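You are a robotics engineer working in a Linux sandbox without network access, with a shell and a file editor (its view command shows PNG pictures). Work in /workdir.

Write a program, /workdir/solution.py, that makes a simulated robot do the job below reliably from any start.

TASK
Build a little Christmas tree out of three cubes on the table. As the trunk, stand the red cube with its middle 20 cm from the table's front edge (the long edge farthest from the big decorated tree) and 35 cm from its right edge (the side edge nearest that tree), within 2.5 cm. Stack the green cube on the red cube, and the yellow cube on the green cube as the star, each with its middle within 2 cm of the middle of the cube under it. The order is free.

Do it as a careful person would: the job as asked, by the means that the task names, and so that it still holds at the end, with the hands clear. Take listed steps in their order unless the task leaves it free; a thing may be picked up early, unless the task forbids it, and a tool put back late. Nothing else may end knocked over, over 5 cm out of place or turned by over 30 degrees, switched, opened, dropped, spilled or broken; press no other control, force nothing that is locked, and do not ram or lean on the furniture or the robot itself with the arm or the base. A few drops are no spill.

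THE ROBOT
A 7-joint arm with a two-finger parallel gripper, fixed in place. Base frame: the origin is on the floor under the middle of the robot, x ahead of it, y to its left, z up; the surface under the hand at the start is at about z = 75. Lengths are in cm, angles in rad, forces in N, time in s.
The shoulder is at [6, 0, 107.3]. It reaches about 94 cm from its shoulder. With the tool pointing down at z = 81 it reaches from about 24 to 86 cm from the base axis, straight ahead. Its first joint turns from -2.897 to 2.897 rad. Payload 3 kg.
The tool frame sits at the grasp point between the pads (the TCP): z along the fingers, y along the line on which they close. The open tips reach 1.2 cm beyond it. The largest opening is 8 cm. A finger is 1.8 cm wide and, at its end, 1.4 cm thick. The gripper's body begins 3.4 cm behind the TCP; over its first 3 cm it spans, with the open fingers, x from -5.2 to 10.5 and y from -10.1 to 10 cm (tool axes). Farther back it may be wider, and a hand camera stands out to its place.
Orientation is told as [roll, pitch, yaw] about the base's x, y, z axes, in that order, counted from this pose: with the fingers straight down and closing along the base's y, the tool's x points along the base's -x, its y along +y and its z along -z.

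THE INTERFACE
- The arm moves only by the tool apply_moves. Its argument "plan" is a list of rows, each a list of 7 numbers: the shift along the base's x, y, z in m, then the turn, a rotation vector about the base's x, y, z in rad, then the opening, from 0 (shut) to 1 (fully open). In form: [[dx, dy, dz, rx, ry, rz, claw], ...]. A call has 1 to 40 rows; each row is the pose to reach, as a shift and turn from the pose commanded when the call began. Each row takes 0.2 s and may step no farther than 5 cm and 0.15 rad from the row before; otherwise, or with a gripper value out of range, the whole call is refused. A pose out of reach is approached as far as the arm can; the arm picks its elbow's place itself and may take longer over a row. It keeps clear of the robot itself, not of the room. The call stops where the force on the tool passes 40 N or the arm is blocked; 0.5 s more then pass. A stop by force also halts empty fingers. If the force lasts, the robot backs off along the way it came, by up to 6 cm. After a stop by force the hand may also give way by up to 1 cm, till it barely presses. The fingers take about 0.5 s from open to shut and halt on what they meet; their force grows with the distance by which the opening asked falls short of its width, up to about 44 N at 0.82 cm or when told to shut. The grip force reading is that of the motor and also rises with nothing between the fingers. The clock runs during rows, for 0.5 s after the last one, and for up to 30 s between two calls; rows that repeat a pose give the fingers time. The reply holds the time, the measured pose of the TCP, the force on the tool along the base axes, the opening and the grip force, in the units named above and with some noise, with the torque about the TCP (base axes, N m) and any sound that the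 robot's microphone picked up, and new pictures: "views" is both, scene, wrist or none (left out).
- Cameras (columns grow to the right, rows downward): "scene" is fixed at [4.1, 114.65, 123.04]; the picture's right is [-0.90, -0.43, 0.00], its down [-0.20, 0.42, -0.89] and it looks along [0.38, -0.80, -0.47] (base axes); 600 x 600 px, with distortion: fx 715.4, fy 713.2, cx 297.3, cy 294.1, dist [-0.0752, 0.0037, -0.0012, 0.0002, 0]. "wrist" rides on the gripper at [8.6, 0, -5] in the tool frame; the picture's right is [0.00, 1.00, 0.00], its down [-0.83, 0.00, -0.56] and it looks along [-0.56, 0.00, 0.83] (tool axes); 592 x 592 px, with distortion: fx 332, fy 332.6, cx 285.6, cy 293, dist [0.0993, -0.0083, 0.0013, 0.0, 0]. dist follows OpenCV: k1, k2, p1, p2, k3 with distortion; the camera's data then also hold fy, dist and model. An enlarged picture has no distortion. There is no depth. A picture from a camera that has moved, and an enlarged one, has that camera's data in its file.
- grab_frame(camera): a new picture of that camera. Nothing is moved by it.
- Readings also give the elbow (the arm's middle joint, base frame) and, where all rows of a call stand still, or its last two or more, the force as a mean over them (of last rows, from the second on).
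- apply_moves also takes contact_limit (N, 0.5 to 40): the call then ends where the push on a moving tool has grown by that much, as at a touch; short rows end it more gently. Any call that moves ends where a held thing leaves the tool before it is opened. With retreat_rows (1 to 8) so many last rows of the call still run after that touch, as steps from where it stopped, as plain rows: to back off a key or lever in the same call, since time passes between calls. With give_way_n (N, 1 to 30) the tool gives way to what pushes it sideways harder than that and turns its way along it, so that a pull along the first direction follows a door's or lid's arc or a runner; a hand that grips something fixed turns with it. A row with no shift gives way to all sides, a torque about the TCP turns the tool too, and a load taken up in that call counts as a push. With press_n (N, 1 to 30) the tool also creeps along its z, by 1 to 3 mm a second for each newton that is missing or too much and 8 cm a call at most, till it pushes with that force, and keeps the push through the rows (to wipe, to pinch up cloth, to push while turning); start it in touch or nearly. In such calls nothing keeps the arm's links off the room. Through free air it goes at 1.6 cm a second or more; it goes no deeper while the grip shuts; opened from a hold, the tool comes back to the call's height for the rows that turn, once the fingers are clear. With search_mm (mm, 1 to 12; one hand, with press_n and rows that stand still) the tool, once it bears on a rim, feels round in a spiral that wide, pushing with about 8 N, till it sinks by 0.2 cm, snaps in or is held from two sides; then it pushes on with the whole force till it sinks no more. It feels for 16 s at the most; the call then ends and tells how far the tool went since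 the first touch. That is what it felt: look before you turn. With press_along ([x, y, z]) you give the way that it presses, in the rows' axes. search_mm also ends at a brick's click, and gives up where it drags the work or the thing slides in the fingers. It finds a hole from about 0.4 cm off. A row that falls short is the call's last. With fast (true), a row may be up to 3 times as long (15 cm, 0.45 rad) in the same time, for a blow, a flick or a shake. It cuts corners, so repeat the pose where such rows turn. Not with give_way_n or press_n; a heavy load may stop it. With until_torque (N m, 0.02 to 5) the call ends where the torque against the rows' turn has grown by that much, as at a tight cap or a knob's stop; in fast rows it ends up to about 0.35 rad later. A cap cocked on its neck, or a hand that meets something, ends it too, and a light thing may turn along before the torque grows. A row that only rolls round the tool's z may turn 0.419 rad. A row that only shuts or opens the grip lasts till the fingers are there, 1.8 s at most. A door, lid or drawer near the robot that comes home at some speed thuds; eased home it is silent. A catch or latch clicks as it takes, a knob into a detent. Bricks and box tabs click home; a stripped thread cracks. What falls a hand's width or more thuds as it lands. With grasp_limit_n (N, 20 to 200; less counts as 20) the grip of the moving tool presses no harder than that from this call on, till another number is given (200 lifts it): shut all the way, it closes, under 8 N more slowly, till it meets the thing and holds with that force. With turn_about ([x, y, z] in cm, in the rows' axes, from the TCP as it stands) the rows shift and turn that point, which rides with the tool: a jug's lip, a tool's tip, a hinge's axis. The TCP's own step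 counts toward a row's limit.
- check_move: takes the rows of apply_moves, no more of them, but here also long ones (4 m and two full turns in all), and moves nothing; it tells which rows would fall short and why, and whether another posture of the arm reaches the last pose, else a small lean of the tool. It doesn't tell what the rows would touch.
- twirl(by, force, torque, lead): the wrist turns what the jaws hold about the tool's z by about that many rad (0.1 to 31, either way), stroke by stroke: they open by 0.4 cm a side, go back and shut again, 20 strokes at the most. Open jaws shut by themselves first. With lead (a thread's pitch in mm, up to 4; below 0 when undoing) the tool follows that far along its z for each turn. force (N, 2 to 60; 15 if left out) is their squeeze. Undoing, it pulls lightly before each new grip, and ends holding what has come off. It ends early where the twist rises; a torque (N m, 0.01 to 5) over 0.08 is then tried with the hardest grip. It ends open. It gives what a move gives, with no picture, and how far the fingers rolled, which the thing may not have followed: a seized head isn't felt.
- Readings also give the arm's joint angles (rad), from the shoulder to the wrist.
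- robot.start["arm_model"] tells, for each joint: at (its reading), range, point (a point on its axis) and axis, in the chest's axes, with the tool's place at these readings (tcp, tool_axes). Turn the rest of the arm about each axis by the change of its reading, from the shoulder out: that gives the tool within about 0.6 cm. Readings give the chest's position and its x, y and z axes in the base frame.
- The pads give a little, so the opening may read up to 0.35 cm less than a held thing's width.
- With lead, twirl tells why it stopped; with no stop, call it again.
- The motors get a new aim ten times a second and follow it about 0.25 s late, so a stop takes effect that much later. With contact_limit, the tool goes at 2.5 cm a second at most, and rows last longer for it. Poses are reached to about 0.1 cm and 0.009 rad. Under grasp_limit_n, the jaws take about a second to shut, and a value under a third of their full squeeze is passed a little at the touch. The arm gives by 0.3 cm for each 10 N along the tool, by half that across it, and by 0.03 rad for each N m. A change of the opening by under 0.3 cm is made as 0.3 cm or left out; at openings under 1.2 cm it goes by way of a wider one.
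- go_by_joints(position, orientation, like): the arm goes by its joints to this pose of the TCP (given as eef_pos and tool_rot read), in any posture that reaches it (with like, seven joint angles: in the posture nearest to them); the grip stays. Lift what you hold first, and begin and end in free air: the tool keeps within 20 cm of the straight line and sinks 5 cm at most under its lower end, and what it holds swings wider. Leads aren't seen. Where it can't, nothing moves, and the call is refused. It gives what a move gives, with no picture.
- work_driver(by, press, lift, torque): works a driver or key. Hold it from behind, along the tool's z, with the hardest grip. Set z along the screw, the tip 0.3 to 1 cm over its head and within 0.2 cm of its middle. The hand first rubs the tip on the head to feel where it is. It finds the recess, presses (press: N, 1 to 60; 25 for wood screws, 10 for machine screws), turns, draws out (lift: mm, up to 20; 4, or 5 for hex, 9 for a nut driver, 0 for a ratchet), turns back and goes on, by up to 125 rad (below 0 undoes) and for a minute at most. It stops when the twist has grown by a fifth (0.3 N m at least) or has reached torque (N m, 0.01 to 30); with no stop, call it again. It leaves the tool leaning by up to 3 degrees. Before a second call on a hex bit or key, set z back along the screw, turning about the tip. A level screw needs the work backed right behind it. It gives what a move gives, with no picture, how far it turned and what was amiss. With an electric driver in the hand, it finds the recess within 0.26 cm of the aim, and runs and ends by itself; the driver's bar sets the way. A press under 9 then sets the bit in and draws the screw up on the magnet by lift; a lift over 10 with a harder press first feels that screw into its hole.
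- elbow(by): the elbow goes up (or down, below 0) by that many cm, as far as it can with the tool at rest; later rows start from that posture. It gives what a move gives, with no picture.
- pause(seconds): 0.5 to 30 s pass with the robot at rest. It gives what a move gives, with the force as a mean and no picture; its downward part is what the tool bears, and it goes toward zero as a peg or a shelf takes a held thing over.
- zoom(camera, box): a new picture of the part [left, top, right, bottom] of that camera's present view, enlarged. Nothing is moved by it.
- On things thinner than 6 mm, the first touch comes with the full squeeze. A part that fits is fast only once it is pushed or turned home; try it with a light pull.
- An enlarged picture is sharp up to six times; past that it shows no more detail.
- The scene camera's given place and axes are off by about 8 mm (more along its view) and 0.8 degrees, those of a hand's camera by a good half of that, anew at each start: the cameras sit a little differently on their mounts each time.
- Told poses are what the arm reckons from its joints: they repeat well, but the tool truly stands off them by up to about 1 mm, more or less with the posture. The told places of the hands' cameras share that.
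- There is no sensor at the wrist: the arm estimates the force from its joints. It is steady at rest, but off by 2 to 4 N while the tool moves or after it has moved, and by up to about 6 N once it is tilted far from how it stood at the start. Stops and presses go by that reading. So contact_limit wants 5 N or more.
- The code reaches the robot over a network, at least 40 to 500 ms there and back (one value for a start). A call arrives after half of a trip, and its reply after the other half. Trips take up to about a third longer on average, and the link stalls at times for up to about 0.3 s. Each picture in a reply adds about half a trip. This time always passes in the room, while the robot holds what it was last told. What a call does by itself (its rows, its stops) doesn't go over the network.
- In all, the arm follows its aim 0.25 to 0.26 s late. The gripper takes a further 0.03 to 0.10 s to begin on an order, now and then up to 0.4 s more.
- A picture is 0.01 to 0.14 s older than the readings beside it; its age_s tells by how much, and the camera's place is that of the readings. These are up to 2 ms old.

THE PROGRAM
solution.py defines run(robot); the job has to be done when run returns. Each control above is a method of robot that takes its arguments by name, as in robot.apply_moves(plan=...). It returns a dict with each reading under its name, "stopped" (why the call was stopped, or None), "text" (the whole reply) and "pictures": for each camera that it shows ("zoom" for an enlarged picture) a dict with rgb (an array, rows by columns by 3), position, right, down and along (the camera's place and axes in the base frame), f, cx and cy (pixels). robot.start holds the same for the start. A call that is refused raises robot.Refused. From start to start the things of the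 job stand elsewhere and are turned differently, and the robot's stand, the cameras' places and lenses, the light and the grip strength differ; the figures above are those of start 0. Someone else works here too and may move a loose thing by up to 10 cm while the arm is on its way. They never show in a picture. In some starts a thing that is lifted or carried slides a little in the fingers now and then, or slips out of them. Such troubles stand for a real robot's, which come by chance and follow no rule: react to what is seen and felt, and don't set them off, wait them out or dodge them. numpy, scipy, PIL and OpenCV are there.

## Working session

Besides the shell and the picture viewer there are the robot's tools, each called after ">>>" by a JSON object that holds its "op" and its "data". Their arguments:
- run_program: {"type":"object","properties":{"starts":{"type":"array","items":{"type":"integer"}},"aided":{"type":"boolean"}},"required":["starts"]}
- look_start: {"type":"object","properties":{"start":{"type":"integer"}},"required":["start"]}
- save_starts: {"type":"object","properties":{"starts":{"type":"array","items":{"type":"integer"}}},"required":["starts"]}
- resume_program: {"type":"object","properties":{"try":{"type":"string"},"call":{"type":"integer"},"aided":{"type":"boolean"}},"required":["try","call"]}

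Start 0 reads:
clock: 0.0
eef_pos: [34.02, 36.51, 106.2]
tool_rot: [-0.002, 0.002, 0.0]
ft_force: [0.0, 0.0, 0.0]
ft_torque: [0.0, 0.0, 0.0]
finger_gap: 8.0
gripper_force: 0.1
joint angles: [0.915, -0.25, 0.0, 2.37, 0.0, 1.023, 0.916]
elbow: [6.09, 0.21, 140.0]
chest position: [-0.01, 0.01, 107.3]
chest axes: [[1.0, 0.0, 0.0], [0.0, 1.0, 0.0], [0.0, 0.0, 1.0]]
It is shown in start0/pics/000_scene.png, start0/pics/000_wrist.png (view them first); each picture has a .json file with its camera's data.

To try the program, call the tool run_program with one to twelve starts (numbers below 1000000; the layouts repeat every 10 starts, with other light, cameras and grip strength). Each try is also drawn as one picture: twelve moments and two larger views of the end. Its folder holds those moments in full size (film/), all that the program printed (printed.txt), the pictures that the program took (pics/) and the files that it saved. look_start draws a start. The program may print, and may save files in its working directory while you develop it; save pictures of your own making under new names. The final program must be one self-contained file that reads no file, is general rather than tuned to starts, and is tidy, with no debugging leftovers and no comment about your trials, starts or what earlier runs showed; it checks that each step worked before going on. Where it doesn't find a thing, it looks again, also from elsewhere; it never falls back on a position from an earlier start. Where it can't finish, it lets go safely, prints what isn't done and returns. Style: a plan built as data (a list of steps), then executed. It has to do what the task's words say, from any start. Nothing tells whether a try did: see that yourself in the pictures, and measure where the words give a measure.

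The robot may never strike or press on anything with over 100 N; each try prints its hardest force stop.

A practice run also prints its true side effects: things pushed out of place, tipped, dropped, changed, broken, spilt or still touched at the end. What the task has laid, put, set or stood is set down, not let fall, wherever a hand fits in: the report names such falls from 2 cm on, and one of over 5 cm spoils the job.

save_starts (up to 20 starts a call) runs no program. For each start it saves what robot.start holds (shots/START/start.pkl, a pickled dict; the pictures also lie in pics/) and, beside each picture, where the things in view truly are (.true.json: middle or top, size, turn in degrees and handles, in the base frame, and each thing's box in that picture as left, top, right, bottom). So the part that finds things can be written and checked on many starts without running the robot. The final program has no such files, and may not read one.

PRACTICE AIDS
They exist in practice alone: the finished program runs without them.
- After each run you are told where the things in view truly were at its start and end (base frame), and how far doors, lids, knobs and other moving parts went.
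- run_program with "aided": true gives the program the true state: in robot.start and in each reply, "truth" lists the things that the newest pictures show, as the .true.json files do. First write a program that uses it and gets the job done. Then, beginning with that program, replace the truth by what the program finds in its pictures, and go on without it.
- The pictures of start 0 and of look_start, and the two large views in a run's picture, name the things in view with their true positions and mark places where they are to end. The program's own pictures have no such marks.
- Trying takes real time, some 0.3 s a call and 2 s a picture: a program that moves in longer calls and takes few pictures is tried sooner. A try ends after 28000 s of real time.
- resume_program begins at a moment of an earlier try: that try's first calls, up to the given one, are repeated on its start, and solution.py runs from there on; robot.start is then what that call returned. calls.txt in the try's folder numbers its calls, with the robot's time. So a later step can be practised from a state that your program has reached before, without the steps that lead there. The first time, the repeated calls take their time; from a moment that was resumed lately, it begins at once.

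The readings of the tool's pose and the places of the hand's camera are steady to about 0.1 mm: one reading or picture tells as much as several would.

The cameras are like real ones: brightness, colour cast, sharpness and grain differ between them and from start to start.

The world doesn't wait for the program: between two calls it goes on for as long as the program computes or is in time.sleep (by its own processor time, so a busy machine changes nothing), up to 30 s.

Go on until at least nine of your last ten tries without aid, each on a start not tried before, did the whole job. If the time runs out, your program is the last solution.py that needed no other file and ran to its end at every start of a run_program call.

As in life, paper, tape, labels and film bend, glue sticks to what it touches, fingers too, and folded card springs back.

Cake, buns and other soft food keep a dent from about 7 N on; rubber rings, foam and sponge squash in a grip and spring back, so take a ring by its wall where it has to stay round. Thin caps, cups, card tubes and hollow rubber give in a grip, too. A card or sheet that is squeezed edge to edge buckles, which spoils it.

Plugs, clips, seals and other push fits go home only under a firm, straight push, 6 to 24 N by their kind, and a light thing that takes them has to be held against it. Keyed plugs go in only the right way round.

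View /workdir/start0/pics/000_scene.png

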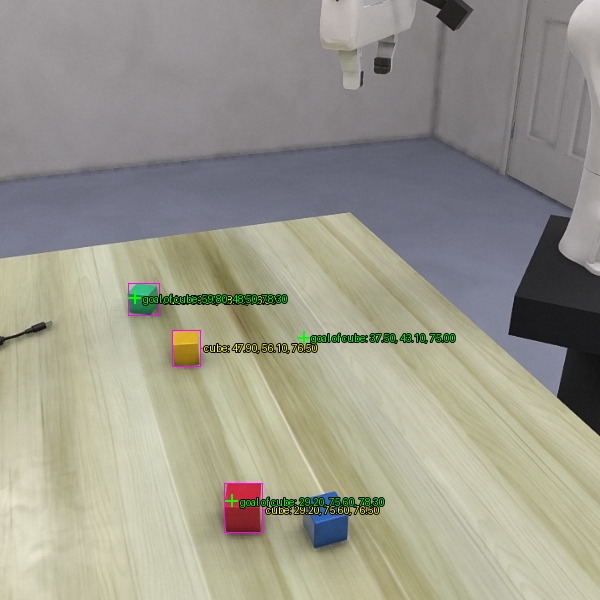

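View /workdir/start0/pics/000_wrist.png

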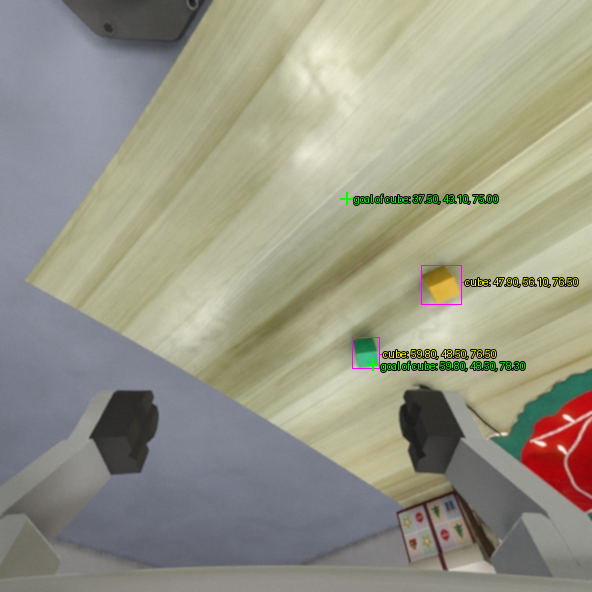

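```bash
cd /workdir; ls -laR . | head -50; cat start0/pics/*.json; python3 -c "import cv2, scipy, numpy; print(cv2.__version__, scipy.__version__, numpy.__version__)"; nproc; free -g
```

```text
.:
total 16
drwxr-xr-x  4 agent agent 4096 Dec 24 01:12 .
drwxr-xr-x 22 root  root  4096 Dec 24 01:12 ..
drwxr-xr-x  2 agent agent 4096 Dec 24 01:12 pics
drwxr-xr-x  3 agent agent 4096 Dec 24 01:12 start0

./pics:
total 8
drwxr-xr-x 2 agent agent 4096 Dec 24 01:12 .
drwxr-xr-x 4 agent agent 4096 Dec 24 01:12 ..

./start0:
total 12
drwxr-xr-x 3 agent agent 4096 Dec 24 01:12 .
drwxr-xr-x 4 agent agent 4096 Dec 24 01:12 ..
drwxr-xr-x 2 agent agent 4096 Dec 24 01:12 pics

./start0/pics:
total 816
drwxr-xr-x 2 agent agent   4096 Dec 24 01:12 .
drwxr-xr-x 3 agent agent   4096 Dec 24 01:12 ..
-rw-r--r-- 1 agent agent    274 Jan  1  1970 000_scene.json
-rw-r--r-- 1 agent agent 430480 Jan  1  1970 000_scene.png
-rw-r--r-- 1 agent agent    270 Jan  1  1970 000_wrist.json
-rw-r--r-- 1 agent agent 384220 Jan  1  1970 000_wrist.png
{"position": [4.1, 114.65, 123.04], "right": [-0.9027, -0.4302, 0.0], "down": [-0.2003, 0.4204, -0.885], "along": [0.3807, -0.7989, -0.4657], "f": 715.4, "cx": 297.3, "cy": 294.1, "fy": 713.2, "dist": [-0.0752, 0.0037, -0.0012, 0.0002, 0], "model": "radial", "age_s": 0.027}{"position": [25.41, 36.51, 111.23], "right": [0.0016, 1.0, -0.0014], "down": [0.8279, -0.0006, 0.5608], "along": [0.5608, -0.0021, -0.8279], "f": 332.0, "cx": 285.6, "cy": 293.0, "fy": 332.6, "dist": [0.0993, -0.0083, 0.0013, 0.0, 0], "model": "radial", "age_s": 0.031}4.12.0 1.16.1 2.3.5
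2
               total        used        free      shared  buff/cache   available
Mem:               3           0           3           0           0           3
Swap:              0           0           0
```

>>> {"op": "save_starts", "data": {"starts": [0,1,2,3,4,5,6,7,8,9,10,11,12,13,14,15,16,17,18,19]}}

```text
shots/0: start.pkl, pics/000_scene.true.json, pics/000_wrist.true.json
shots/1: start.pkl, pics/000_scene.true.json, pics/000_wrist.true.json
shots/2: start.pkl, pics/000_scene.true.json, pics/000_wrist.true.json
shots/3: start.pkl, pics/000_scene.true.json, pics/000_wrist.true.json
shots/4: start.pkl, pics/000_scene.true.json, pics/000_wrist.true.json
shots/5: start.pkl, pics/000_scene.true.json, pics/000_wrist.true.json
shots/6: start.pkl, pics/000_scene.true.json, pics/000_wrist.true.json
shots/7: start.pkl, pics/000_scene.true.json, pics/000_wrist.true.json
shots/8: start.pkl, pics/000_scene.true.json, pics/000_wrist.true.json
shots/9: start.pkl, pics/000_scene.true.json, pics/000_wrist.true.json
shots/10: start.pkl, pics/000_scene.true.json, pics/000_wrist.true.json
shots/11: start.pkl, pics/000_scene.true.json, pics/000_wrist.true.json
shots/12: start.pkl, pics/000_scene.true.json, pics/000_wrist.true.json
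shots/13: start.pkl, pics/000_scene.true.json, pics/000_wrist.true.json
shots/14: start.pkl, pics/000_scene.true.json, pics/000_wrist.true.json
shots/15: start.pkl, pics/000_scene.true.json, pics/000_wrist.true.json
shots/16: start.pkl, pics/000_scene.true.json, pics/000_wrist.true.json
shots/17: start.pkl, pics/000_scene.true.json, pics/000_wrist.true.json
shots/18: start.pkl, pics/000_scene.true.json, pics/000_wrist.true.json
shots/19: start.pkl, pics/000_scene.true.json, pics/000_wrist.true.json
```

>>> {"op": "look_start", "data": {"start": 1}}

```text
clock: 0.0
eef_pos: [42.65, 23.14, 95.97]
tool_rot: [0.0, 0.0, 0.0]
ft_force: [0.0, 0.0, 0.0]
ft_torque: [0.0, 0.0, 0.0]
finger_gap: 8.01
gripper_force: 0.1
joint angles: [0.548, -0.169, 0.014, 2.583, 0.005, 0.728, 0.56]
elbow: [8.28, 1.62, 139.81]
chest position: [-0.0, -0.01, 107.29]
chest axes: [[1.0, 0.0004, 0.0], [-0.0004, 1.0, 0.0], [0.0, 0.0, 1.0]]
pictures: runs/002_start1/pics/000_scene.png, runs/002_start1/pics/000_wrist.png
```

```bash
cd /workdir; ls shots/0 shots/0/pics; cat shots/0/pics/*.true.json; python3 -c "
import pickle
d=pickle.load(open('shots/0/start.pkl','rb'))
for k,v in d.items():
    if k=='pictures':
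        for c,p in v.items(): print(c,{a:(b if a!='rgb' else b.shape) for a,b in p.items()})
    else: print(k,repr(v))
import numpy as np, cv2
for cam in ['scene','wrist']:
  for base in (0,10):
    ims=[]
    for s in range(base,base+10):
        d=pickle.load(open(f'shots/{s}/start.pkl','rb'))
        im=cv2.resize(d['pictures'][cam]['rgb'][:,:,::-1].copy(),(400,400),interpolation=cv2.INTER_AREA)
        cv2.putText(im,str(s),(5,25),0,1,(0,0,255),2)
        ims.append(im)
        if cam=='scene': print(s,d['eef_pos'],d['tool_rot'],d['pictures'][cam]['position'],d['pictures'][cam]['along'],d['pictures']['wrist']['f'],d['pictures']['wrist']['rgb'].shape)
    cv2.imwrite(f'pics/m_{cam}_{base}.png',np.vstack([np.hstack(ims[:5]),np.hstack(ims[5:])]))
"
```

```text
shots/0:
pics
start.pkl

shots/0/pics:
000_scene.json
000_scene.png
000_scene.true.json
000_wrist.json
000_wrist.png
000_wrist.true.json
{"time_s": 0.0, "things": [{"name": "cube", "centre": [29.2, 75.6, 76.5], "size": [3.0, 3.0, 3.0], "yaw": -64.0, "tilt": 0, "foot_top_z": [75.0, 78.0], "box": [224, 483, 262, 532]}, {"name": "table front edge", "top": [7.1, 63.6, 75.0], "size": [136.0, 24.0], "yaw": -45.0}, {"name": "cube", "centre": [59.8, 48.5, 76.5], "size": [3.0, 3.0, 3.0], "yaw": -167.0, "tilt": 0, "foot_top_z": [75.0, 78.0], "box": [128, 283, 159, 315]}, {"name": "cube", "centre": [47.9, 56.1, 76.5], "size": [3.0, 3.0, 3.0], "yaw": -58.0, "tilt": 0, "foot_top_z": [75.0, 78.0], "box": [172, 330, 200, 366]}]}{"time_s": 0.0, "things": [{"name": "cube", "centre": [29.2, 75.6, 76.5], "size": [3.0, 3.0, 3.0], "yaw": -64.0, "tilt": 0, "foot_top_z": [75.0, 78.0]}, {"name": "table front edge", "top": [7.1, 63.6, 75.0], "size": [136.0, 24.0], "yaw": -45.0}, {"name": "cube", "centre": [59.8, 48.5, 76.5], "size": [3.0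, 3.0, 3.0], "yaw": -167.0, "tilt": 0, "foot_top_z": [75.0, 78.0], "box": [352, 337, 379, 368]}, {"name": "cube", "centre": [47.9, 56.1, 76.5], "size": [3.0, 3.0, 3.0], "yaw": -58.0, "tilt": 0, "foot_top_z": [75.0, 78.0], "box": [421, 265, 461, 304]}]}stopped None
text 'clock: 0.0\neef_pos: [34.02, 36.51, 106.2]\ntool_rot: [-0.002, 0.002, 0.0]\nft_force: [0.0, 0.0, 0.0]\nft_torque: [0.0, 0.0, 0.0]\nfinger_gap: 8.0\ngripper_force: 0.1\njoint angles: [0.915, -0.25, 0.0, 2.37, 0.0, 1.023, 0.916]\nelbow: [6.09, 0.21, 140.0]\nchest position: [-0.01, 0.01, 107.3]\nchest axes: [[1.0, 0.0, 0.0], [0.0, 1.0, 0.0], [0.0, 0.0, 1.0]]'
clock 0.0
eef_pos [34.02, 36.51, 106.2]
tool_rot [-0.002, 0.002, 0.0]
ft_force [0.0, 0.0, 0.0]
ft_torque [0.0, 0.0, 0.0]
finger_gap 8.0
gripper_force 0.1
joint angles [0.915, -0.25, 0.0, 2.37, 0.0, 1.023, 0.916]
elbow [6.09, 0.21, 140.0]
chest position [-0.01, 0.01, 107.3]
chest axes [[1.0, 0.0, 0.0], [0.0, 1.0, 0.0], [0.0, 0.0, 1.0]]
scene {'position': array([  4.1 , 114.65, 123.04]), 'right': array([-0.9027, -0.4302,  0.    ]), 'down': array([-0.2003,  0.4204, -0.885 ]), 'along': array([ 0.3807, -0.7989, -0.4657]), 'f': 715.4, 'cx': 297.3, 'cy': 294.1, 'fy': 713.2, 'dist': array([-0.0752,  0.0037, -0.0012,  0.0002,  0.    ]), 'model': 'radial', 'age_s': 0.027, 'rgb': (600, 600, 3)}
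wrist {'position': array([ 25.41,  36.51, 111.23]), 'right': array([ 0.0016,  1.    , -0.0014]), 'down': array([ 8.279e-01, -6.000e-04,  5.608e-01]), 'along': array([ 0.5608, -0.0021, -0.8279]), 'f': 332.0, 'cx': 285.6, 'cy': 293.0, 'fy': 332.6, 'dist': array([ 0.0993, -0.0083,  0.0013,  0.    ,  0.    ]), 'model': 'radial', 'age_s': 0.031, 'rgb': (592, 592, 3)}
arm_model {'at': [0.91508, -0.24888, 0.00052, 2.36998, 0.00035, 1.02224, 0.9156], 'range': [[-2.86234, 2.86234], [-1.72788, 1.72788], [-2.86234, 2.86234], [0.10472, 3.03687], [-2.86234, 2.86234], [-0.57596, 3.12414], [-3.64774, 2.07694]], 'point': [[6.0, 0.0, 0.0], [6.0, 0.0, 0.0], [1.25, -6.17, 30.63], [6.13, 0.17, 32.66], [28.7, 29.54, 19.61], [28.7, 29.54, 19.61], [34.05, 36.51, 8.9]], 'axis': [[0.0, 0.0, 1.0], [-0.7926, 0.6097, 0.0], [-0.1502, -0.1953, 0.9692], [-0.7929, 0.6094, -0.0001], [0.5195, 0.6759, -0.5228], [-0.7928, 0.6095, 0.0001], [-0.0011, -0.0012, -1.0]], 'slides': [False, False, False, False, False, False, False], 'tcp': [34.04, 36.49, -1.1], 'tool_axes': [[-1.0, 0.0002, 0.0011], [0.0002, 1.0, -0.0012], [-0.0011, -0.0012, -1.0]]}
0 [34.02, 36.51, 106.2] [-0.002, 0.002, 0.0] [  4.1  114.65 123.04] [ 0.3807 -0.7989 -0.4657] 332.0 (592, 592, 3)
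1 [42.65, 23.14, 95.97] [0.0, 0.0, 0.0] [106.85  25.69 111.26] [-0.9026  0.2961 -0.3125] 332.0 (592, 592, 3)
2 [-1.24, 44.7, 103.88] [0.0, 0.0, 0.0] [ 53.26 -60.37 115.03] [-0.1924  0.9618 -0.1948] 332.0 (592, 592, 3)
3 [6.1, 37.41, 103.97] [0.002, 0.0, 0.002] [ -6.99 105.46 118.97] [ 0.4696 -0.7875 -0.3993] 332.0 (592, 592, 3)
4 [44.58, 25.95, 105.93] [0.0, -0.002, 0.0] [  6.39 108.63 115.87] [ 0.4487 -0.8163 -0.3639] 332.0 (592, 592, 3)
5 [25.72, 40.06, 106.53] [0.0, 0.0, -0.002] [109.72  44.56 109.13] [-0.9483  0.1116 -0.2972] 332.0 (592, 592, 3)
6 [19.86, 37.36, 100.24] [0.0, 0.0, 0.0] [106.28  48.23 113.29] [-0.9311  0.0189 -0.3642] 332.0 (592, 592, 3)
7 [43.66, 35.05, 97.61] [0.0, 0.0, 0.0] [ 96.39 -23.55 119.93] [-0.6084  0.7008 -0.3725] 332.0 (592, 592, 3)
8 [13.29, 52.5, 102.17] [0.0, 0.0, 0.0] [ 68.99 -48.34 135.31] [-0.2526  0.8958 -0.3657] 332.0 (592, 592, 3)
9 [53.72, 6.04, 95.97] [0.0, 0.0, 0.002] [111.4   -2.38 108.03] [-0.8648  0.4531 -0.2165] 332.0 (592, 592, 3)
10 [50.59, 23.95, 96.03] [0.0, 0.0, 0.0] [-73.96  60.66 125.38] [ 0.9512 -0.1058 -0.2898] 332.0 (592, 592, 3)
11 [46.32, 21.16, 102.57] [0.0, 0.0, 0.0] [ -5.68 111.7  123.42] [ 0.4955 -0.7276 -0.4744] 332.0 (592, 592, 3)
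12 [30.76, 43.29, 105.67] [0.0, 0.0, 0.002] [111.49  52.02 105.52] [-0.9702 -0.0141 -0.2418] 332.0 (592, 592, 3)
13 [7.07, 46.7, 97.66] [0.001, 0.0, 0.002] [103.47  51.55 120.59] [-0.8817 -0.0318 -0.4707] 332.0 (592, 592, 3)
14 [21.79, 35.38, 100.44] [0.0, 0.0, 0.002] [ 46.37 -29.11 113.29] [-0.0464  0.9639 -0.262 ] 332.0 (592, 592, 3)
15 [2.4, 40.49, 105.89] [0.0, 0.0, 0.0] [ 63.25 120.73 117.76] [-0.3092 -0.8639 -0.3976] 332.0 (592, 592, 3)
16 [18.4, 46.25, 105.72] [0.0, 0.0, 0.002] [ 48.03 117.82 113.87] [-0.1065 -0.9281 -0.3567] 332.0 (592, 592, 3)
17 [23.45, 32.58, 95.73] [-0.002, 0.0, 0.002] [-18.95  72.61 122.56] [ 0.784  -0.4867 -0.3854] 332.0 (592, 592, 3)
18 [46.61, 23.06, 99.1] [0.0, 0.0, -0.002] [-26.63  68.54 111.12] [ 0.9232 -0.2813 -0.262 ] 332.0 (592, 592, 3)
19 [18.28, 36.05, 106.1] [0.0, 0.0, 0.0] [-37.11  45.27 104.83] [ 0.9862  0.0198 -0.1646] 332.0 (592, 592, 3)
```

View /workdir/pics/m_scene_0.png

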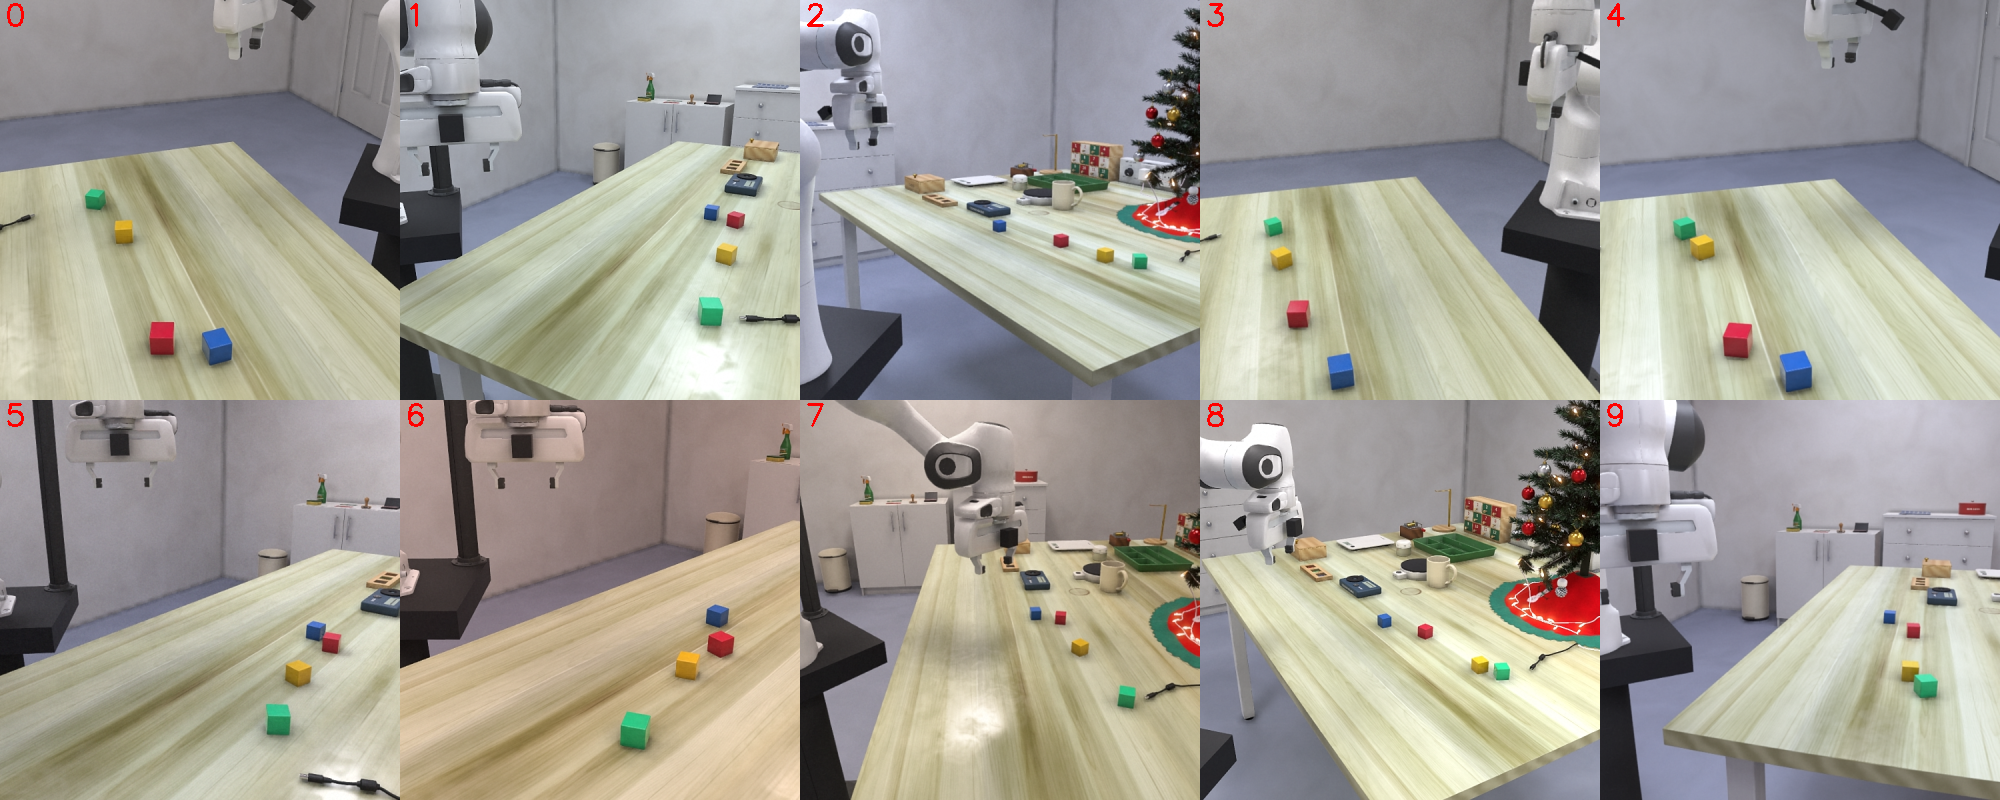

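View /workdir/pics/m_wrist_0.png

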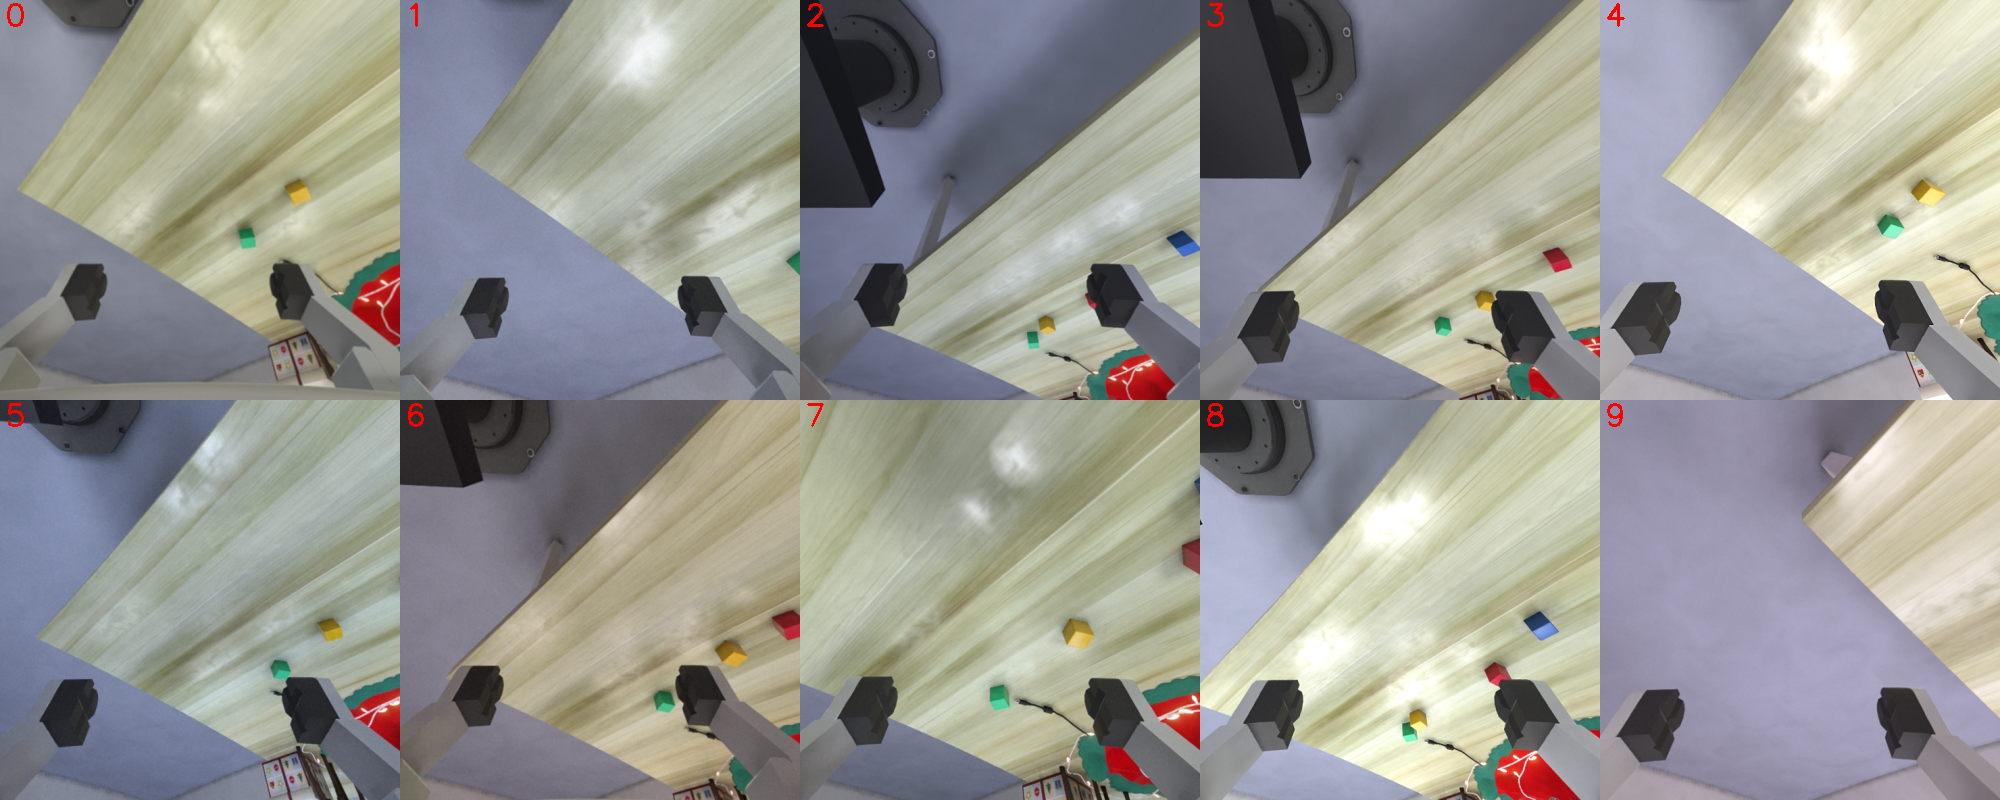

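View /workdir/pics/m_scene_10.png

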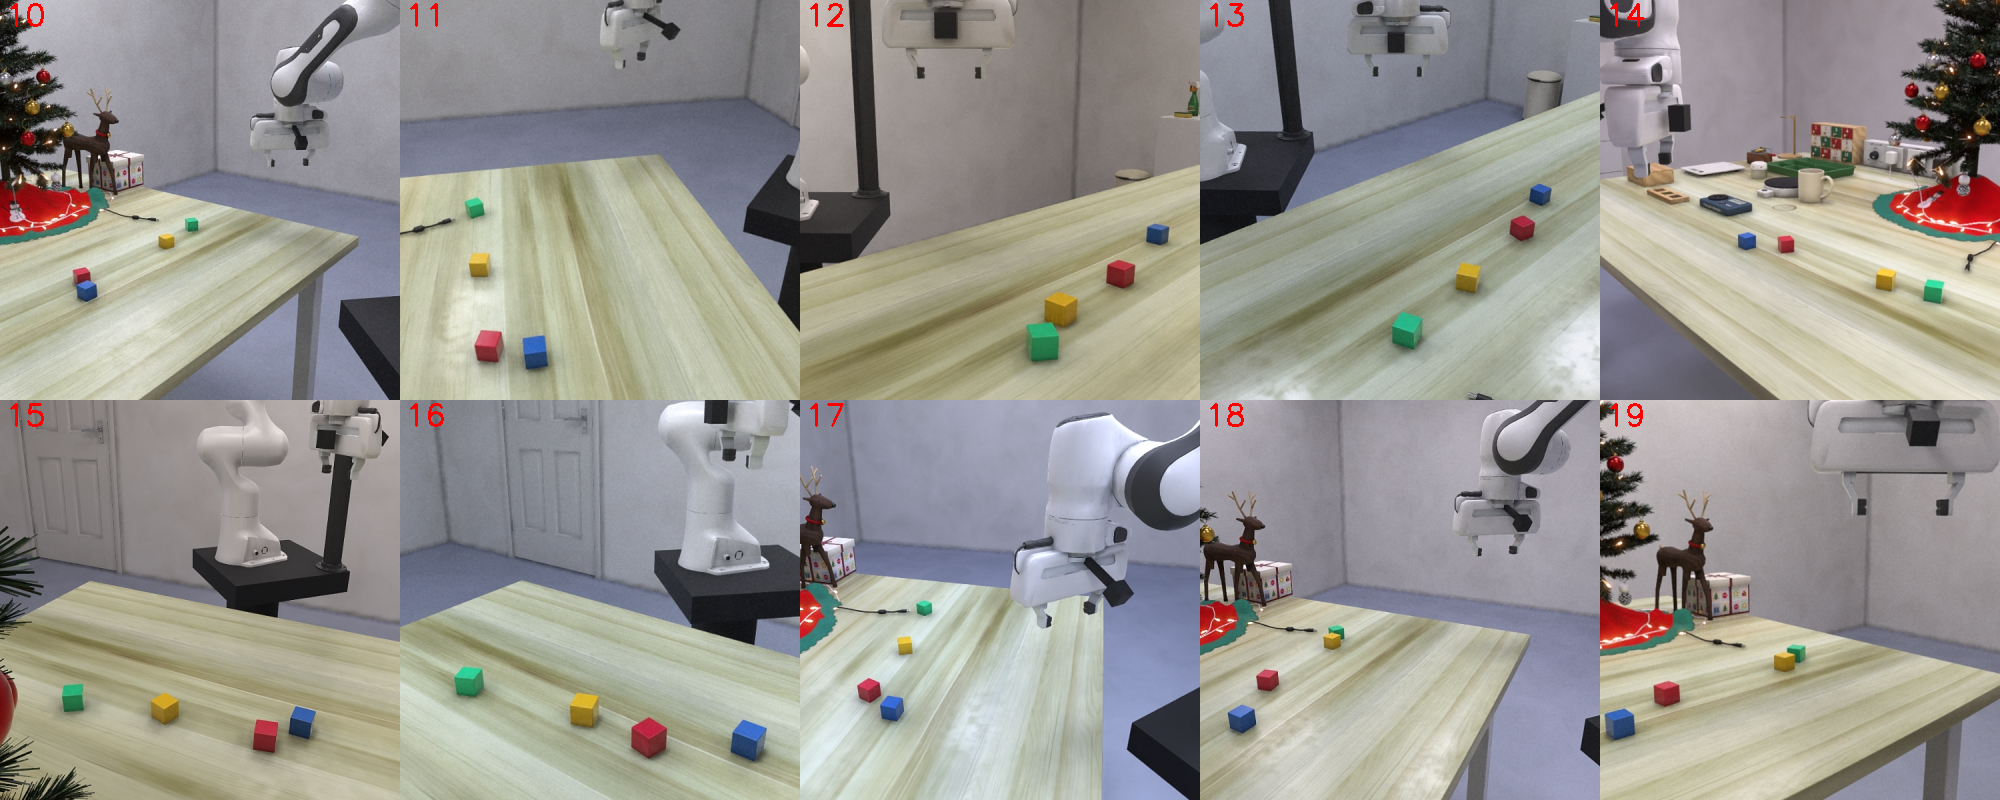

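View /workdir/pics/m_wrist_10.png

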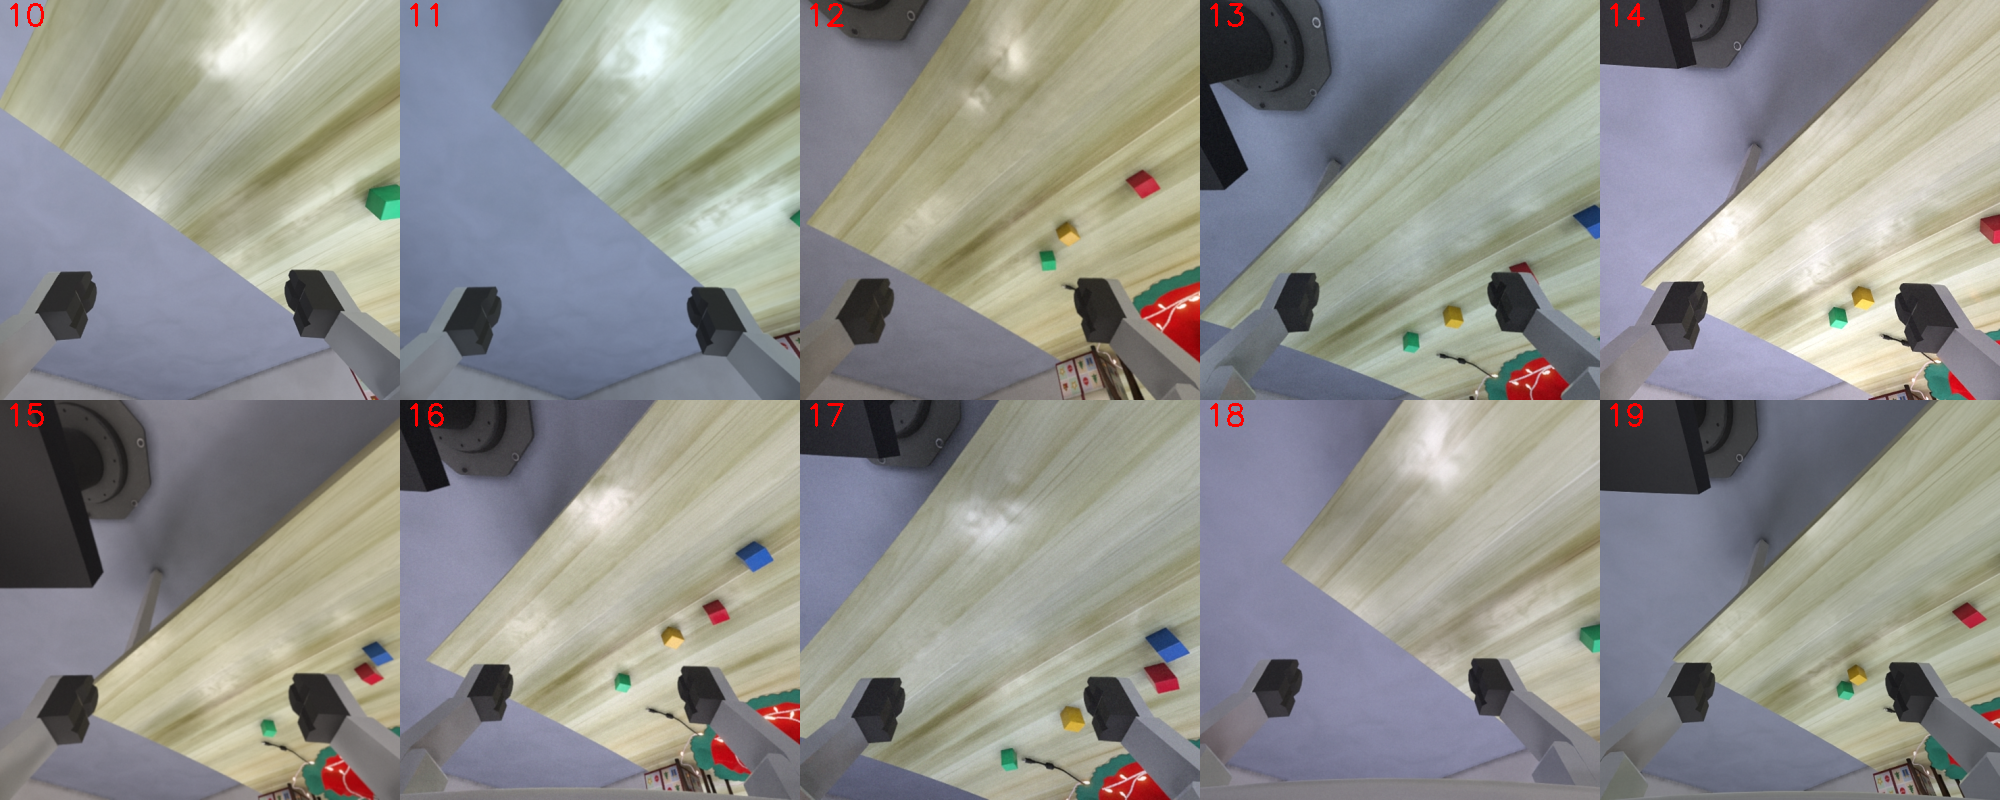

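```bash
cd /workdir; python3 -c "
import pickle,json,numpy as np
np.set_printoptions(precision=2,suppress=True)
for s in range(20):
    d=pickle.load(open(f'shots/{s}/start.pkl','rb'))
    t=json.load(open(f'shots/{s}/pics/000_scene.true.json'))['things']
    w=d['pictures']['wrist']
    print(s,[(x.get('centre',x.get('top')),x['yaw'],x['size'][0]) for x in t])
    print('    ',w['position']-np.array(d['eef_pos']),w['along'],w['right'],w['dist'],w['cx'],w['cy'],d['chest position'],d['joint angles'],d['pictures']['scene']['f'])
"
```

```text
0 [([29.2, 75.6, 76.5], -64.0, 3.0), ([7.1, 63.6, 75.0], -45.0, 136.0), ([59.8, 48.5, 76.5], -167.0, 3.0), ([47.9, 56.1, 76.5], -58.0, 3.0)]
     [-8.61  0.    5.03] [ 0.56 -0.   -0.83] [ 0.  1. -0.] [ 0.1  -0.01  0.    0.    0.  ] 285.6 293.0 [-0.01, 0.01, 107.3] [0.915, -0.25, 0.0, 2.37, 0.0, 1.023, 0.916] 715.4
1 [([32.1, 82.6, 76.5], -62.0, 3.0), ([3.5, 67.2, 75.0], -45.0, 136.0), ([62.7, 56.8, 76.5], -21.0, 3.0), ([46.9, 70.2, 76.5], 125.0, 3.0)]
     [-8.61  0.    5.04] [ 0.56  0.   -0.83] [0. 1. 0.] [ 0.1  -0.01  0.    0.    0.  ] 285.6 293.0 [-0.0, -0.01, 107.29] [0.548, -0.169, 0.014, 2.583, 0.005, 0.728, 0.56] 624.7
2 [([41.9, 69.1, 76.5], 44.0, 3.0), ([10.6, 67.2, 75.0], -45.0, 136.0), ([61.4, 55.9, 76.5], -81.0, 3.0), ([53.5, 58.9, 76.5], -41.0, 3.0)]
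     [-8.59 -0.02  5.04] [ 0.56  0.   -0.83] [-0.  1.  0.] [ 0.1  -0.01  0.    0.    0.  ] 285.6 293.0 [0.01, 0.0, 107.3] [0.857, -0.368, 0.838, 2.419, 0.323, 0.998, 1.482] 755.5
3 [([33.4, 69.5, 76.5], 123.0, 3.0), ([7.0, 63.6, 75.0], -45.0, 136.0), ([59.0, 50.2, 76.5], 68.0, 3.0), ([47.7, 58.9, 76.5], -17.0, 3.0)]
     [-8.64  0.01  5.06] [ 0.56  0.   -0.83] [-0.  1.  0.] [ 0.1  -0.01  0.    0.    0.  ] 285.6 293.0 [0.01, 0.02, 107.29] [1.265, -0.525, 0.293, 2.655, 0.175, 0.998, 1.426] 627.2
4 [([38.1, 67.4, 76.5], -68.0, 3.0), ([14.1, 63.6, 75.0], -45.0, 136.0), ([65.8, 45.7, 76.5], -21.0, 3.0), ([58.0, 50.1, 76.5], -23.0, 3.0)]
     [-8.59  0.01  5.04] [ 0.56  0.   -0.83] [0. 1. 0.] [ 0.1  -0.01  0.    0.    0.  ] 285.6 293.0 [0.01, 0.0, 107.29] [0.574, -0.234, 0.016, 2.361, 0.003, 1.012, 0.588] 755.5
5 [([37.4, 78.6, 76.5], -33.0, 3.0), ([10.6, 67.2, 75.0], -45.0, 136.0), ([61.4, 61.1, 76.5], 80.0, 3.0), ([48.8, 68.2, 76.5], 27.0, 3.0)]
     [-8.61  0.03  5.03] [ 0.56 -0.   -0.83] [0. 1. 0.] [ 0.1  -0.01  0.    0.    0.  ] 285.6 293.0 [-0.0, -0.0, 107.3] [1.107, -0.295, 0.007, 2.407, 0.002, 1.028, 1.114] 645.9
6 [([36.2, 69.4, 76.5], -147.0, 3.0), ([10.6, 67.2, 75.0], -45.0, 136.0), ([58.6, 53.4, 76.5], 72.0, 3.0), ([43.1, 62.7, 76.5], -23.0, 3.0), ([24.9, 71.6, 76.5], -45.0, 3.0)]
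     [-8.57  0.01  5.04] [ 0.56  0.   -0.83] [-0.  1.  0.] [ 0.1  -0.01  0.    0.    0.  ] 285.6 293.0 [0.01, -0.0, 107.31] [1.192, -0.36, 0.023, 2.642, 0.01, 0.86, 1.206] 742.6
7 [([46.5, 59.6, 76.5], -152.0, 3.0), ([17.7, 46.0, 75.0], -45.0, 136.0), ([75.9, 36.5, 76.5], 112.0, 3.0), ([59.2, 48.0, 76.5], -15.0, 3.0), ([39.2, 57.6, 76.5], -45.0, 3.0), ([79.0, 41.1, 75.5], 153.0, 0.9)]
     [-8.6   0.    5.03] [ 0.56  0.   -0.83] [-0.  1.  0.] [ 0.1  -0.01  0.    0.    0.  ] 285.6 293.0 [0.01, -0.03, 107.31] [0.738, 0.026, 0.01, 2.302, 0.0, 0.813, 0.749] 563.5
8 [([43.3, 73.3, 76.5], -32.0, 3.0), ([10.6, 67.2, 75.0], -45.0, 136.0), ([65.1, 56.6, 76.5], -160.0, 3.0), ([59.8, 58.4, 76.5], -51.0, 3.0), ([30.6, 77.3, 76.5], -45.0, 3.0)]
     [-8.6   0.    5.06] [ 0.56 -0.   -0.83] [-0.  1. -0.] [ 0.1  -0.01  0.    0.    0.  ] 285.6 293.0 [-0.0, 0.01, 107.3] [1.431, 0.003, 0.002, 2.199, 0.0, 0.939, 1.433] 755.5
9 [([37.5, 69.1, 76.5], -38.0, 3.0), ([10.6, 67.2, 75.0], -45.0, 136.0), ([62.0, 49.0, 76.5], -21.0, 3.0), ([55.9, 51.1, 76.5], -130.0, 3.0)]
     [-8.65  0.02  5.02] [ 0.56  0.   -0.83] [-0.  1. -0.] [ 0.1  -0.01  0.    0.    0.  ] 285.6 293.0 [-0.0, -0.01, 107.3] [0.113, -0.035, 0.012, 2.428, 0.002, 0.749, 0.124] 653.3
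10 [([29.2, 75.6, 76.5], -64.0, 3.0), ([7.1, 63.6, 75.0], -45.0, 136.0), ([59.8, 48.5, 76.5], -167.0, 3.0), ([47.9, 56.1, 76.5], -58.0, 3.0), ([68.4, 58.8, 75.5], 153.0, 0.9)]
     [-8.64  0.    5.04] [ 0.56  0.   -0.83] [-0.  1. -0.] [ 0.1  -0.01  0.    0.    0.  ] 285.6 293.0 [-0.01, -0.0, 107.3] [0.48, 0.03, 0.012, 2.344, 0.0, 0.768, 0.492] 755.5
11 [([32.1, 82.6, 76.5], -62.0, 3.0), ([3.5, 67.2, 75.0], -45.0, 136.0), ([62.7, 56.8, 76.5], -21.0, 3.0), ([47.0, 70.1, 76.5], 125.0, 3.0)]
     [-8.61  0.    5.04] [ 0.56 -0.   -0.83] [-0.  1. -0.] [ 0.1  -0.01  0.    0.    0.  ] 285.6 293.0 [0.0, -0.02, 107.3] [0.478, -0.22, 0.005, 2.44, 0.002, 0.922, 0.482] 700.4
12 [([41.9, 69.1, 76.5], 44.0, 3.0), ([10.6, 67.2, 75.0], -45.0, 136.0), ([61.4, 55.9, 76.5], -81.0, 3.0), ([53.5, 58.9, 76.5], -41.0, 3.0)]
     [-8.6  -0.02  5.04] [ 0.56  0.   -0.83] [-0.  1.  0.] [ 0.1  -0.01  0.    0.    0.  ] 285.6 293.0 [0.0, -0.0, 107.29] [1.044, -0.127, 0.007, 2.257, 0.0, 1.012, 1.049] 755.5
13 [([33.4, 69.5, 76.5], 123.0, 3.0), ([7.1, 63.6, 75.0], -45.0, 136.0), ([59.0, 50.2, 76.5], 68.0, 3.0), ([47.7, 58.9, 76.5], -17.0, 3.0), ([20.7, 75.4, 76.5], -45.0, 3.0)]
     [-8.6  -0.03  5.03] [ 0.56  0.   -0.83] [-0.  1.  0.] [ 0.1  -0.01  0.    0.    0.  ] 285.6 293.0 [0.01, -0.01, 107.3] [1.178, -0.113, 0.37, 2.459, 0.058, 0.787, 1.504] 709.7
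14 [([38.1, 67.4, 76.5], -68.0, 3.0), ([14.1, 63.6, 75.0], -45.0, 136.0), ([65.7, 45.7, 76.5], -21.0, 3.0), ([58.0, 50.1, 76.5], -22.0, 3.0), ([29.2, 68.8, 76.5], -45.0, 3.0)]
     [-8.59 -0.02  5.01] [ 0.56  0.   -0.83] [-0.  1. -0.] [ 0.1  -0.01  0.    0.    0.  ] 285.6 293.0 [0.01, 0.01, 107.31] [1.131, -0.4, 0.019, 2.672, 0.009, 0.869, 1.141] 695.0
15 [([37.5, 78.6, 76.5], -33.0, 3.0), ([10.6, 67.2, 75.0], -45.0, 136.0), ([61.4, 61.1, 76.5], 80.0, 3.0), ([48.8, 68.2, 76.5], 27.0, 3.0)]
     [-8.61 -0.01  5.03] [ 0.56 -0.   -0.83] [ 0.  1. -0.] [ 0.1  -0.01  0.    0.    0.  ] 285.6 293.0 [-0.0, -0.02, 107.29] [1.138, -0.473, 0.49, 2.529, 0.25, 1.051, 1.457] 682.8
16 [([36.3, 69.4, 76.5], -147.0, 3.0), ([10.6, 67.2, 75.0], -45.0, 136.0), ([58.6, 53.4, 76.5], 72.0, 3.0), ([43.1, 62.6, 76.5], -23.0, 3.0), ([25.0, 71.6, 76.5], -45.0, 3.0)]
     [-8.58  0.01  5.04] [ 0.56  0.   -0.83] [-0.  1.  0.] [ 0.1  -0.01  0.    0.    0.  ] 285.6 293.0 [0.0, -0.0, 107.3] [1.292, -0.188, 0.016, 2.32, 0.003, 1.011, 1.306] 755.5
17 [([46.4, 59.6, 76.5], -151.0, 3.0), ([17.7, 46.0, 75.0], -45.0, 136.0), ([75.9, 36.5, 76.5], 112.0, 3.0), ([59.2, 48.0, 76.5], -15.0, 3.0), ([39.2, 57.6, 76.5], -45.0, 3.0)]
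     [-8.61 -0.03  5.03] [ 0.56 -0.   -0.83] [-0.  1. -0.] [ 0.1  -0.01  0.    0.    0.  ] 285.6 293.0 [-0.01, 0.0, 107.31] [1.065, -0.36, 0.016, 2.779, 0.007, 0.724, 1.073] 609.7
18 [([43.3, 73.3, 76.5], -32.0, 3.0), ([10.6, 67.2, 75.0], -45.0, 136.0), ([65.1, 56.6, 76.5], -160.0, 3.0), ([59.8, 58.4, 76.5], -51.0, 3.0)]
     [-8.61 -0.02  5.01] [ 0.56 -0.   -0.83] [0. 1. 0.] [ 0.1  -0.01  0.    0.    0.  ] 285.6 293.0 [-0.0, -0.0, 107.28] [0.501, -0.131, 0.016, 2.445, 0.003, 0.827, 0.515] 584.7
19 [([37.5, 69.1, 76.5], -38.0, 3.0), ([10.6, 67.2, 75.0], -45.0, 136.0), ([62.0, 49.0, 76.5], -21.0, 3.0), ([55.9, 51.1, 76.5], -130.0, 3.0)]
     [-8.62  0.04  5.04] [ 0.56 -0.   -0.83] [ 0.  1. -0.] [ 0.1  -0.01  0.    0.    0.  ] 285.6 293.0 [-0.0, -0.01, 107.28] [1.216, -0.504, 0.024, 2.602, 0.012, 1.045, 1.232] 735.3
```

```bash
cd /workdir; cat > solution.py <<'EOF'
import numpy as np, pickle
from scipy.spatial.transform import Rotation as Rot
R0=np.diag([-1.,1,-1])
def run(robot):
    st={'r':robot.start}; log=[]
    def go(p,yaw,pitch=0,claw=1,views='none'):
        r=st['r']; p0=np.array(r['eef_pos']); e0=np.array(r['tool_rot']); 
        az=np.arctan2(p0[1],p0[0]-6); e0[2]=(e0[2]-az+2.35)%(2*np.pi)-2.35+az
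        e1=np.array([0,pitch,yaw]); p=np.array(p,float)
        n=int(max(np.linalg.norm(p-p0)/4,np.linalg.norm(e1-e0)/0.13))+1
        rows=[[*((p-p0)*k/n/100),*(Rot.from_euler('xyz',e0+(e1-e0)*k/n)*Rot.from_euler('xyz',e0).inv()).as_rotvec(),claw] for k in range(1,n+1)]
        rows=[[float(v) for v in x] for x in rows]
        c=robot.check_move(plan=rows); print('CHECK',{k:v for k,v in c.items() if k not in('pictures','truth')})
        r=robot.apply_moves(plan=rows+[rows[-1]],views=views); st['r']=r
        print('->',p,yaw,pitch,'|',r['text'].replace('\n','; '))
        log.append(r); return r
    sc=robot.start['pictures']['scene']
    def zoom():
        d=np.array(st['r']['eef_pos'])+[0,0,6]-sc['position']; z=d@sc['along']
        u=sc['cx']+sc['f']*(d@sc['right'])/z; v=sc['cy']+sc['f']*(d@sc['down'])/z; h=sc['f']*14/z
        r=robot.zoom(camera='scene',box=[int(u-h),int(v-h),int(u+h),int(v+h)]); print(r.keys(), r['text']); r['pose']=(st['r']['eef_pos'],st['r']['tool_rot']); log.append(r)
    p=np.array([52,18,104.]); d=sc['position']-p; a=np.arctan2(d[1],d[0])
    go(p,a,views='both'); zoom()
    go(p,a+np.pi/2,views='wrist'); zoom()
    go(p,a+np.pi,views='wrist'); zoom()
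    go([38,38,105],0.87+np.pi/2,views='wrist')
    go([38,38,110],0.87,views='wrist')
    go([38,38,110],0.87,0.4,views='wrist')
    go([40,42,90],0.87,0,views='wrist')
    go([40,42,90],0.87,0,claw=0.375,views='wrist')
    go([40,42,90],0.87,0,claw=0,views='wrist')
    go([30,55,92],1.15+np.pi/2,0,views='wrist')
    go([30,55,92],1.15+np.pi,0.5,views='wrist')
    for rr in (78,84,86,88,90,92,80):
        go([6+rr*np.cos(1.15),rr*np.sin(1.15),85],1.15+np.pi,0.5,views='both' if rr in(84,92) else 'none')
    pickle.dump(log,open('log.pkl','wb'))
EOF
```

```text
(no output)
```

>>> {"op": "run_program", "data": {"starts": [9], "aided": true}}

```text
start 9: the program crashed; ended at 3 s after 3 calls; force stops 0; side effects: none; picture: runs/003_start9/film.png
truly, at the start (base frame, cm): cube middle [37.5, 69.1, 76.5], turned -38.0 degrees; table front edge top [10.6, 67.2, 75.0], turned -45.0 degrees; cube middle [62.0, 49.0, 76.5], turned -21.0 degrees; cube middle [55.9, 51.1, 76.5], turned -130.0 degrees
truly, at the end (base frame, cm): cube middle [37.5, 69.1, 76.5], turned -38.0 degrees; table front edge top [10.6, 67.2, 75.0], turned -45.0 degrees; cube middle [62.0, 49.0, 76.5], turned -21.0 degrees; cube middle [55.9, 51.1, 76.5], turned -130.0 degrees
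CHECK {'stopped': None, 'text': 'every row is in reach', 'every row is in reach': ''}
-> [ 52.  18. 104.] -0.33051254186650786 0 | clock: 2.0; eef_pos: [52.02, 17.99, 103.99]; tool_rot: [0.0, 0.002, -0.33]; ft_force: [2.4, -2.9, 1.0]; ft_torque: [0.18, 0.04, -0.03]; finger_gap: 7.99; gripper_force: 0.0; joint angles: [0.209, -0.124, 0.159, 2.297, 0.024, 0.97, 0.684]; elbow: [9.79, 2.1, 139.7]; joints allow a turn about the tool's z of: [1.396, -4.363]; chest position: [-0.0, -0.01, 107.3]; chest axes: [[1.0, 0.0001, 0.0], [-0.0001, 1.0, 0.0], [0.0, 0.0, 1.0]]
Traceback (most recent call last):
  File "solution.py", line 23, in run
    go(p,a,views='both'); zoom()
                          ~~~~^^
  File "solution.py", line 21, in zoom
    r=robot.zoom(camera='scene',box=[int(u-h),int(v-h),int(u+h),int(v+h)]); print(r.keys(), r['text']); r['pose']=(st['r']['eef_pos'],st['r']['tool_rot']); log.append(r)
Refused: -24 is not a number from 0 to 600
```

```bash
cd /workdir; sed -i 's/box=\[int(u-h),int(v-h),int(u+h),int(v+h)\]/box=[int(np.clip(x,0,600)) for x in (u-h,v-h,u+h,v+h)]/; s/p=np.array(\[52,18,104.\])/p=np.array([50,26,103.])/' solution.py
```

```text
(no output)
```

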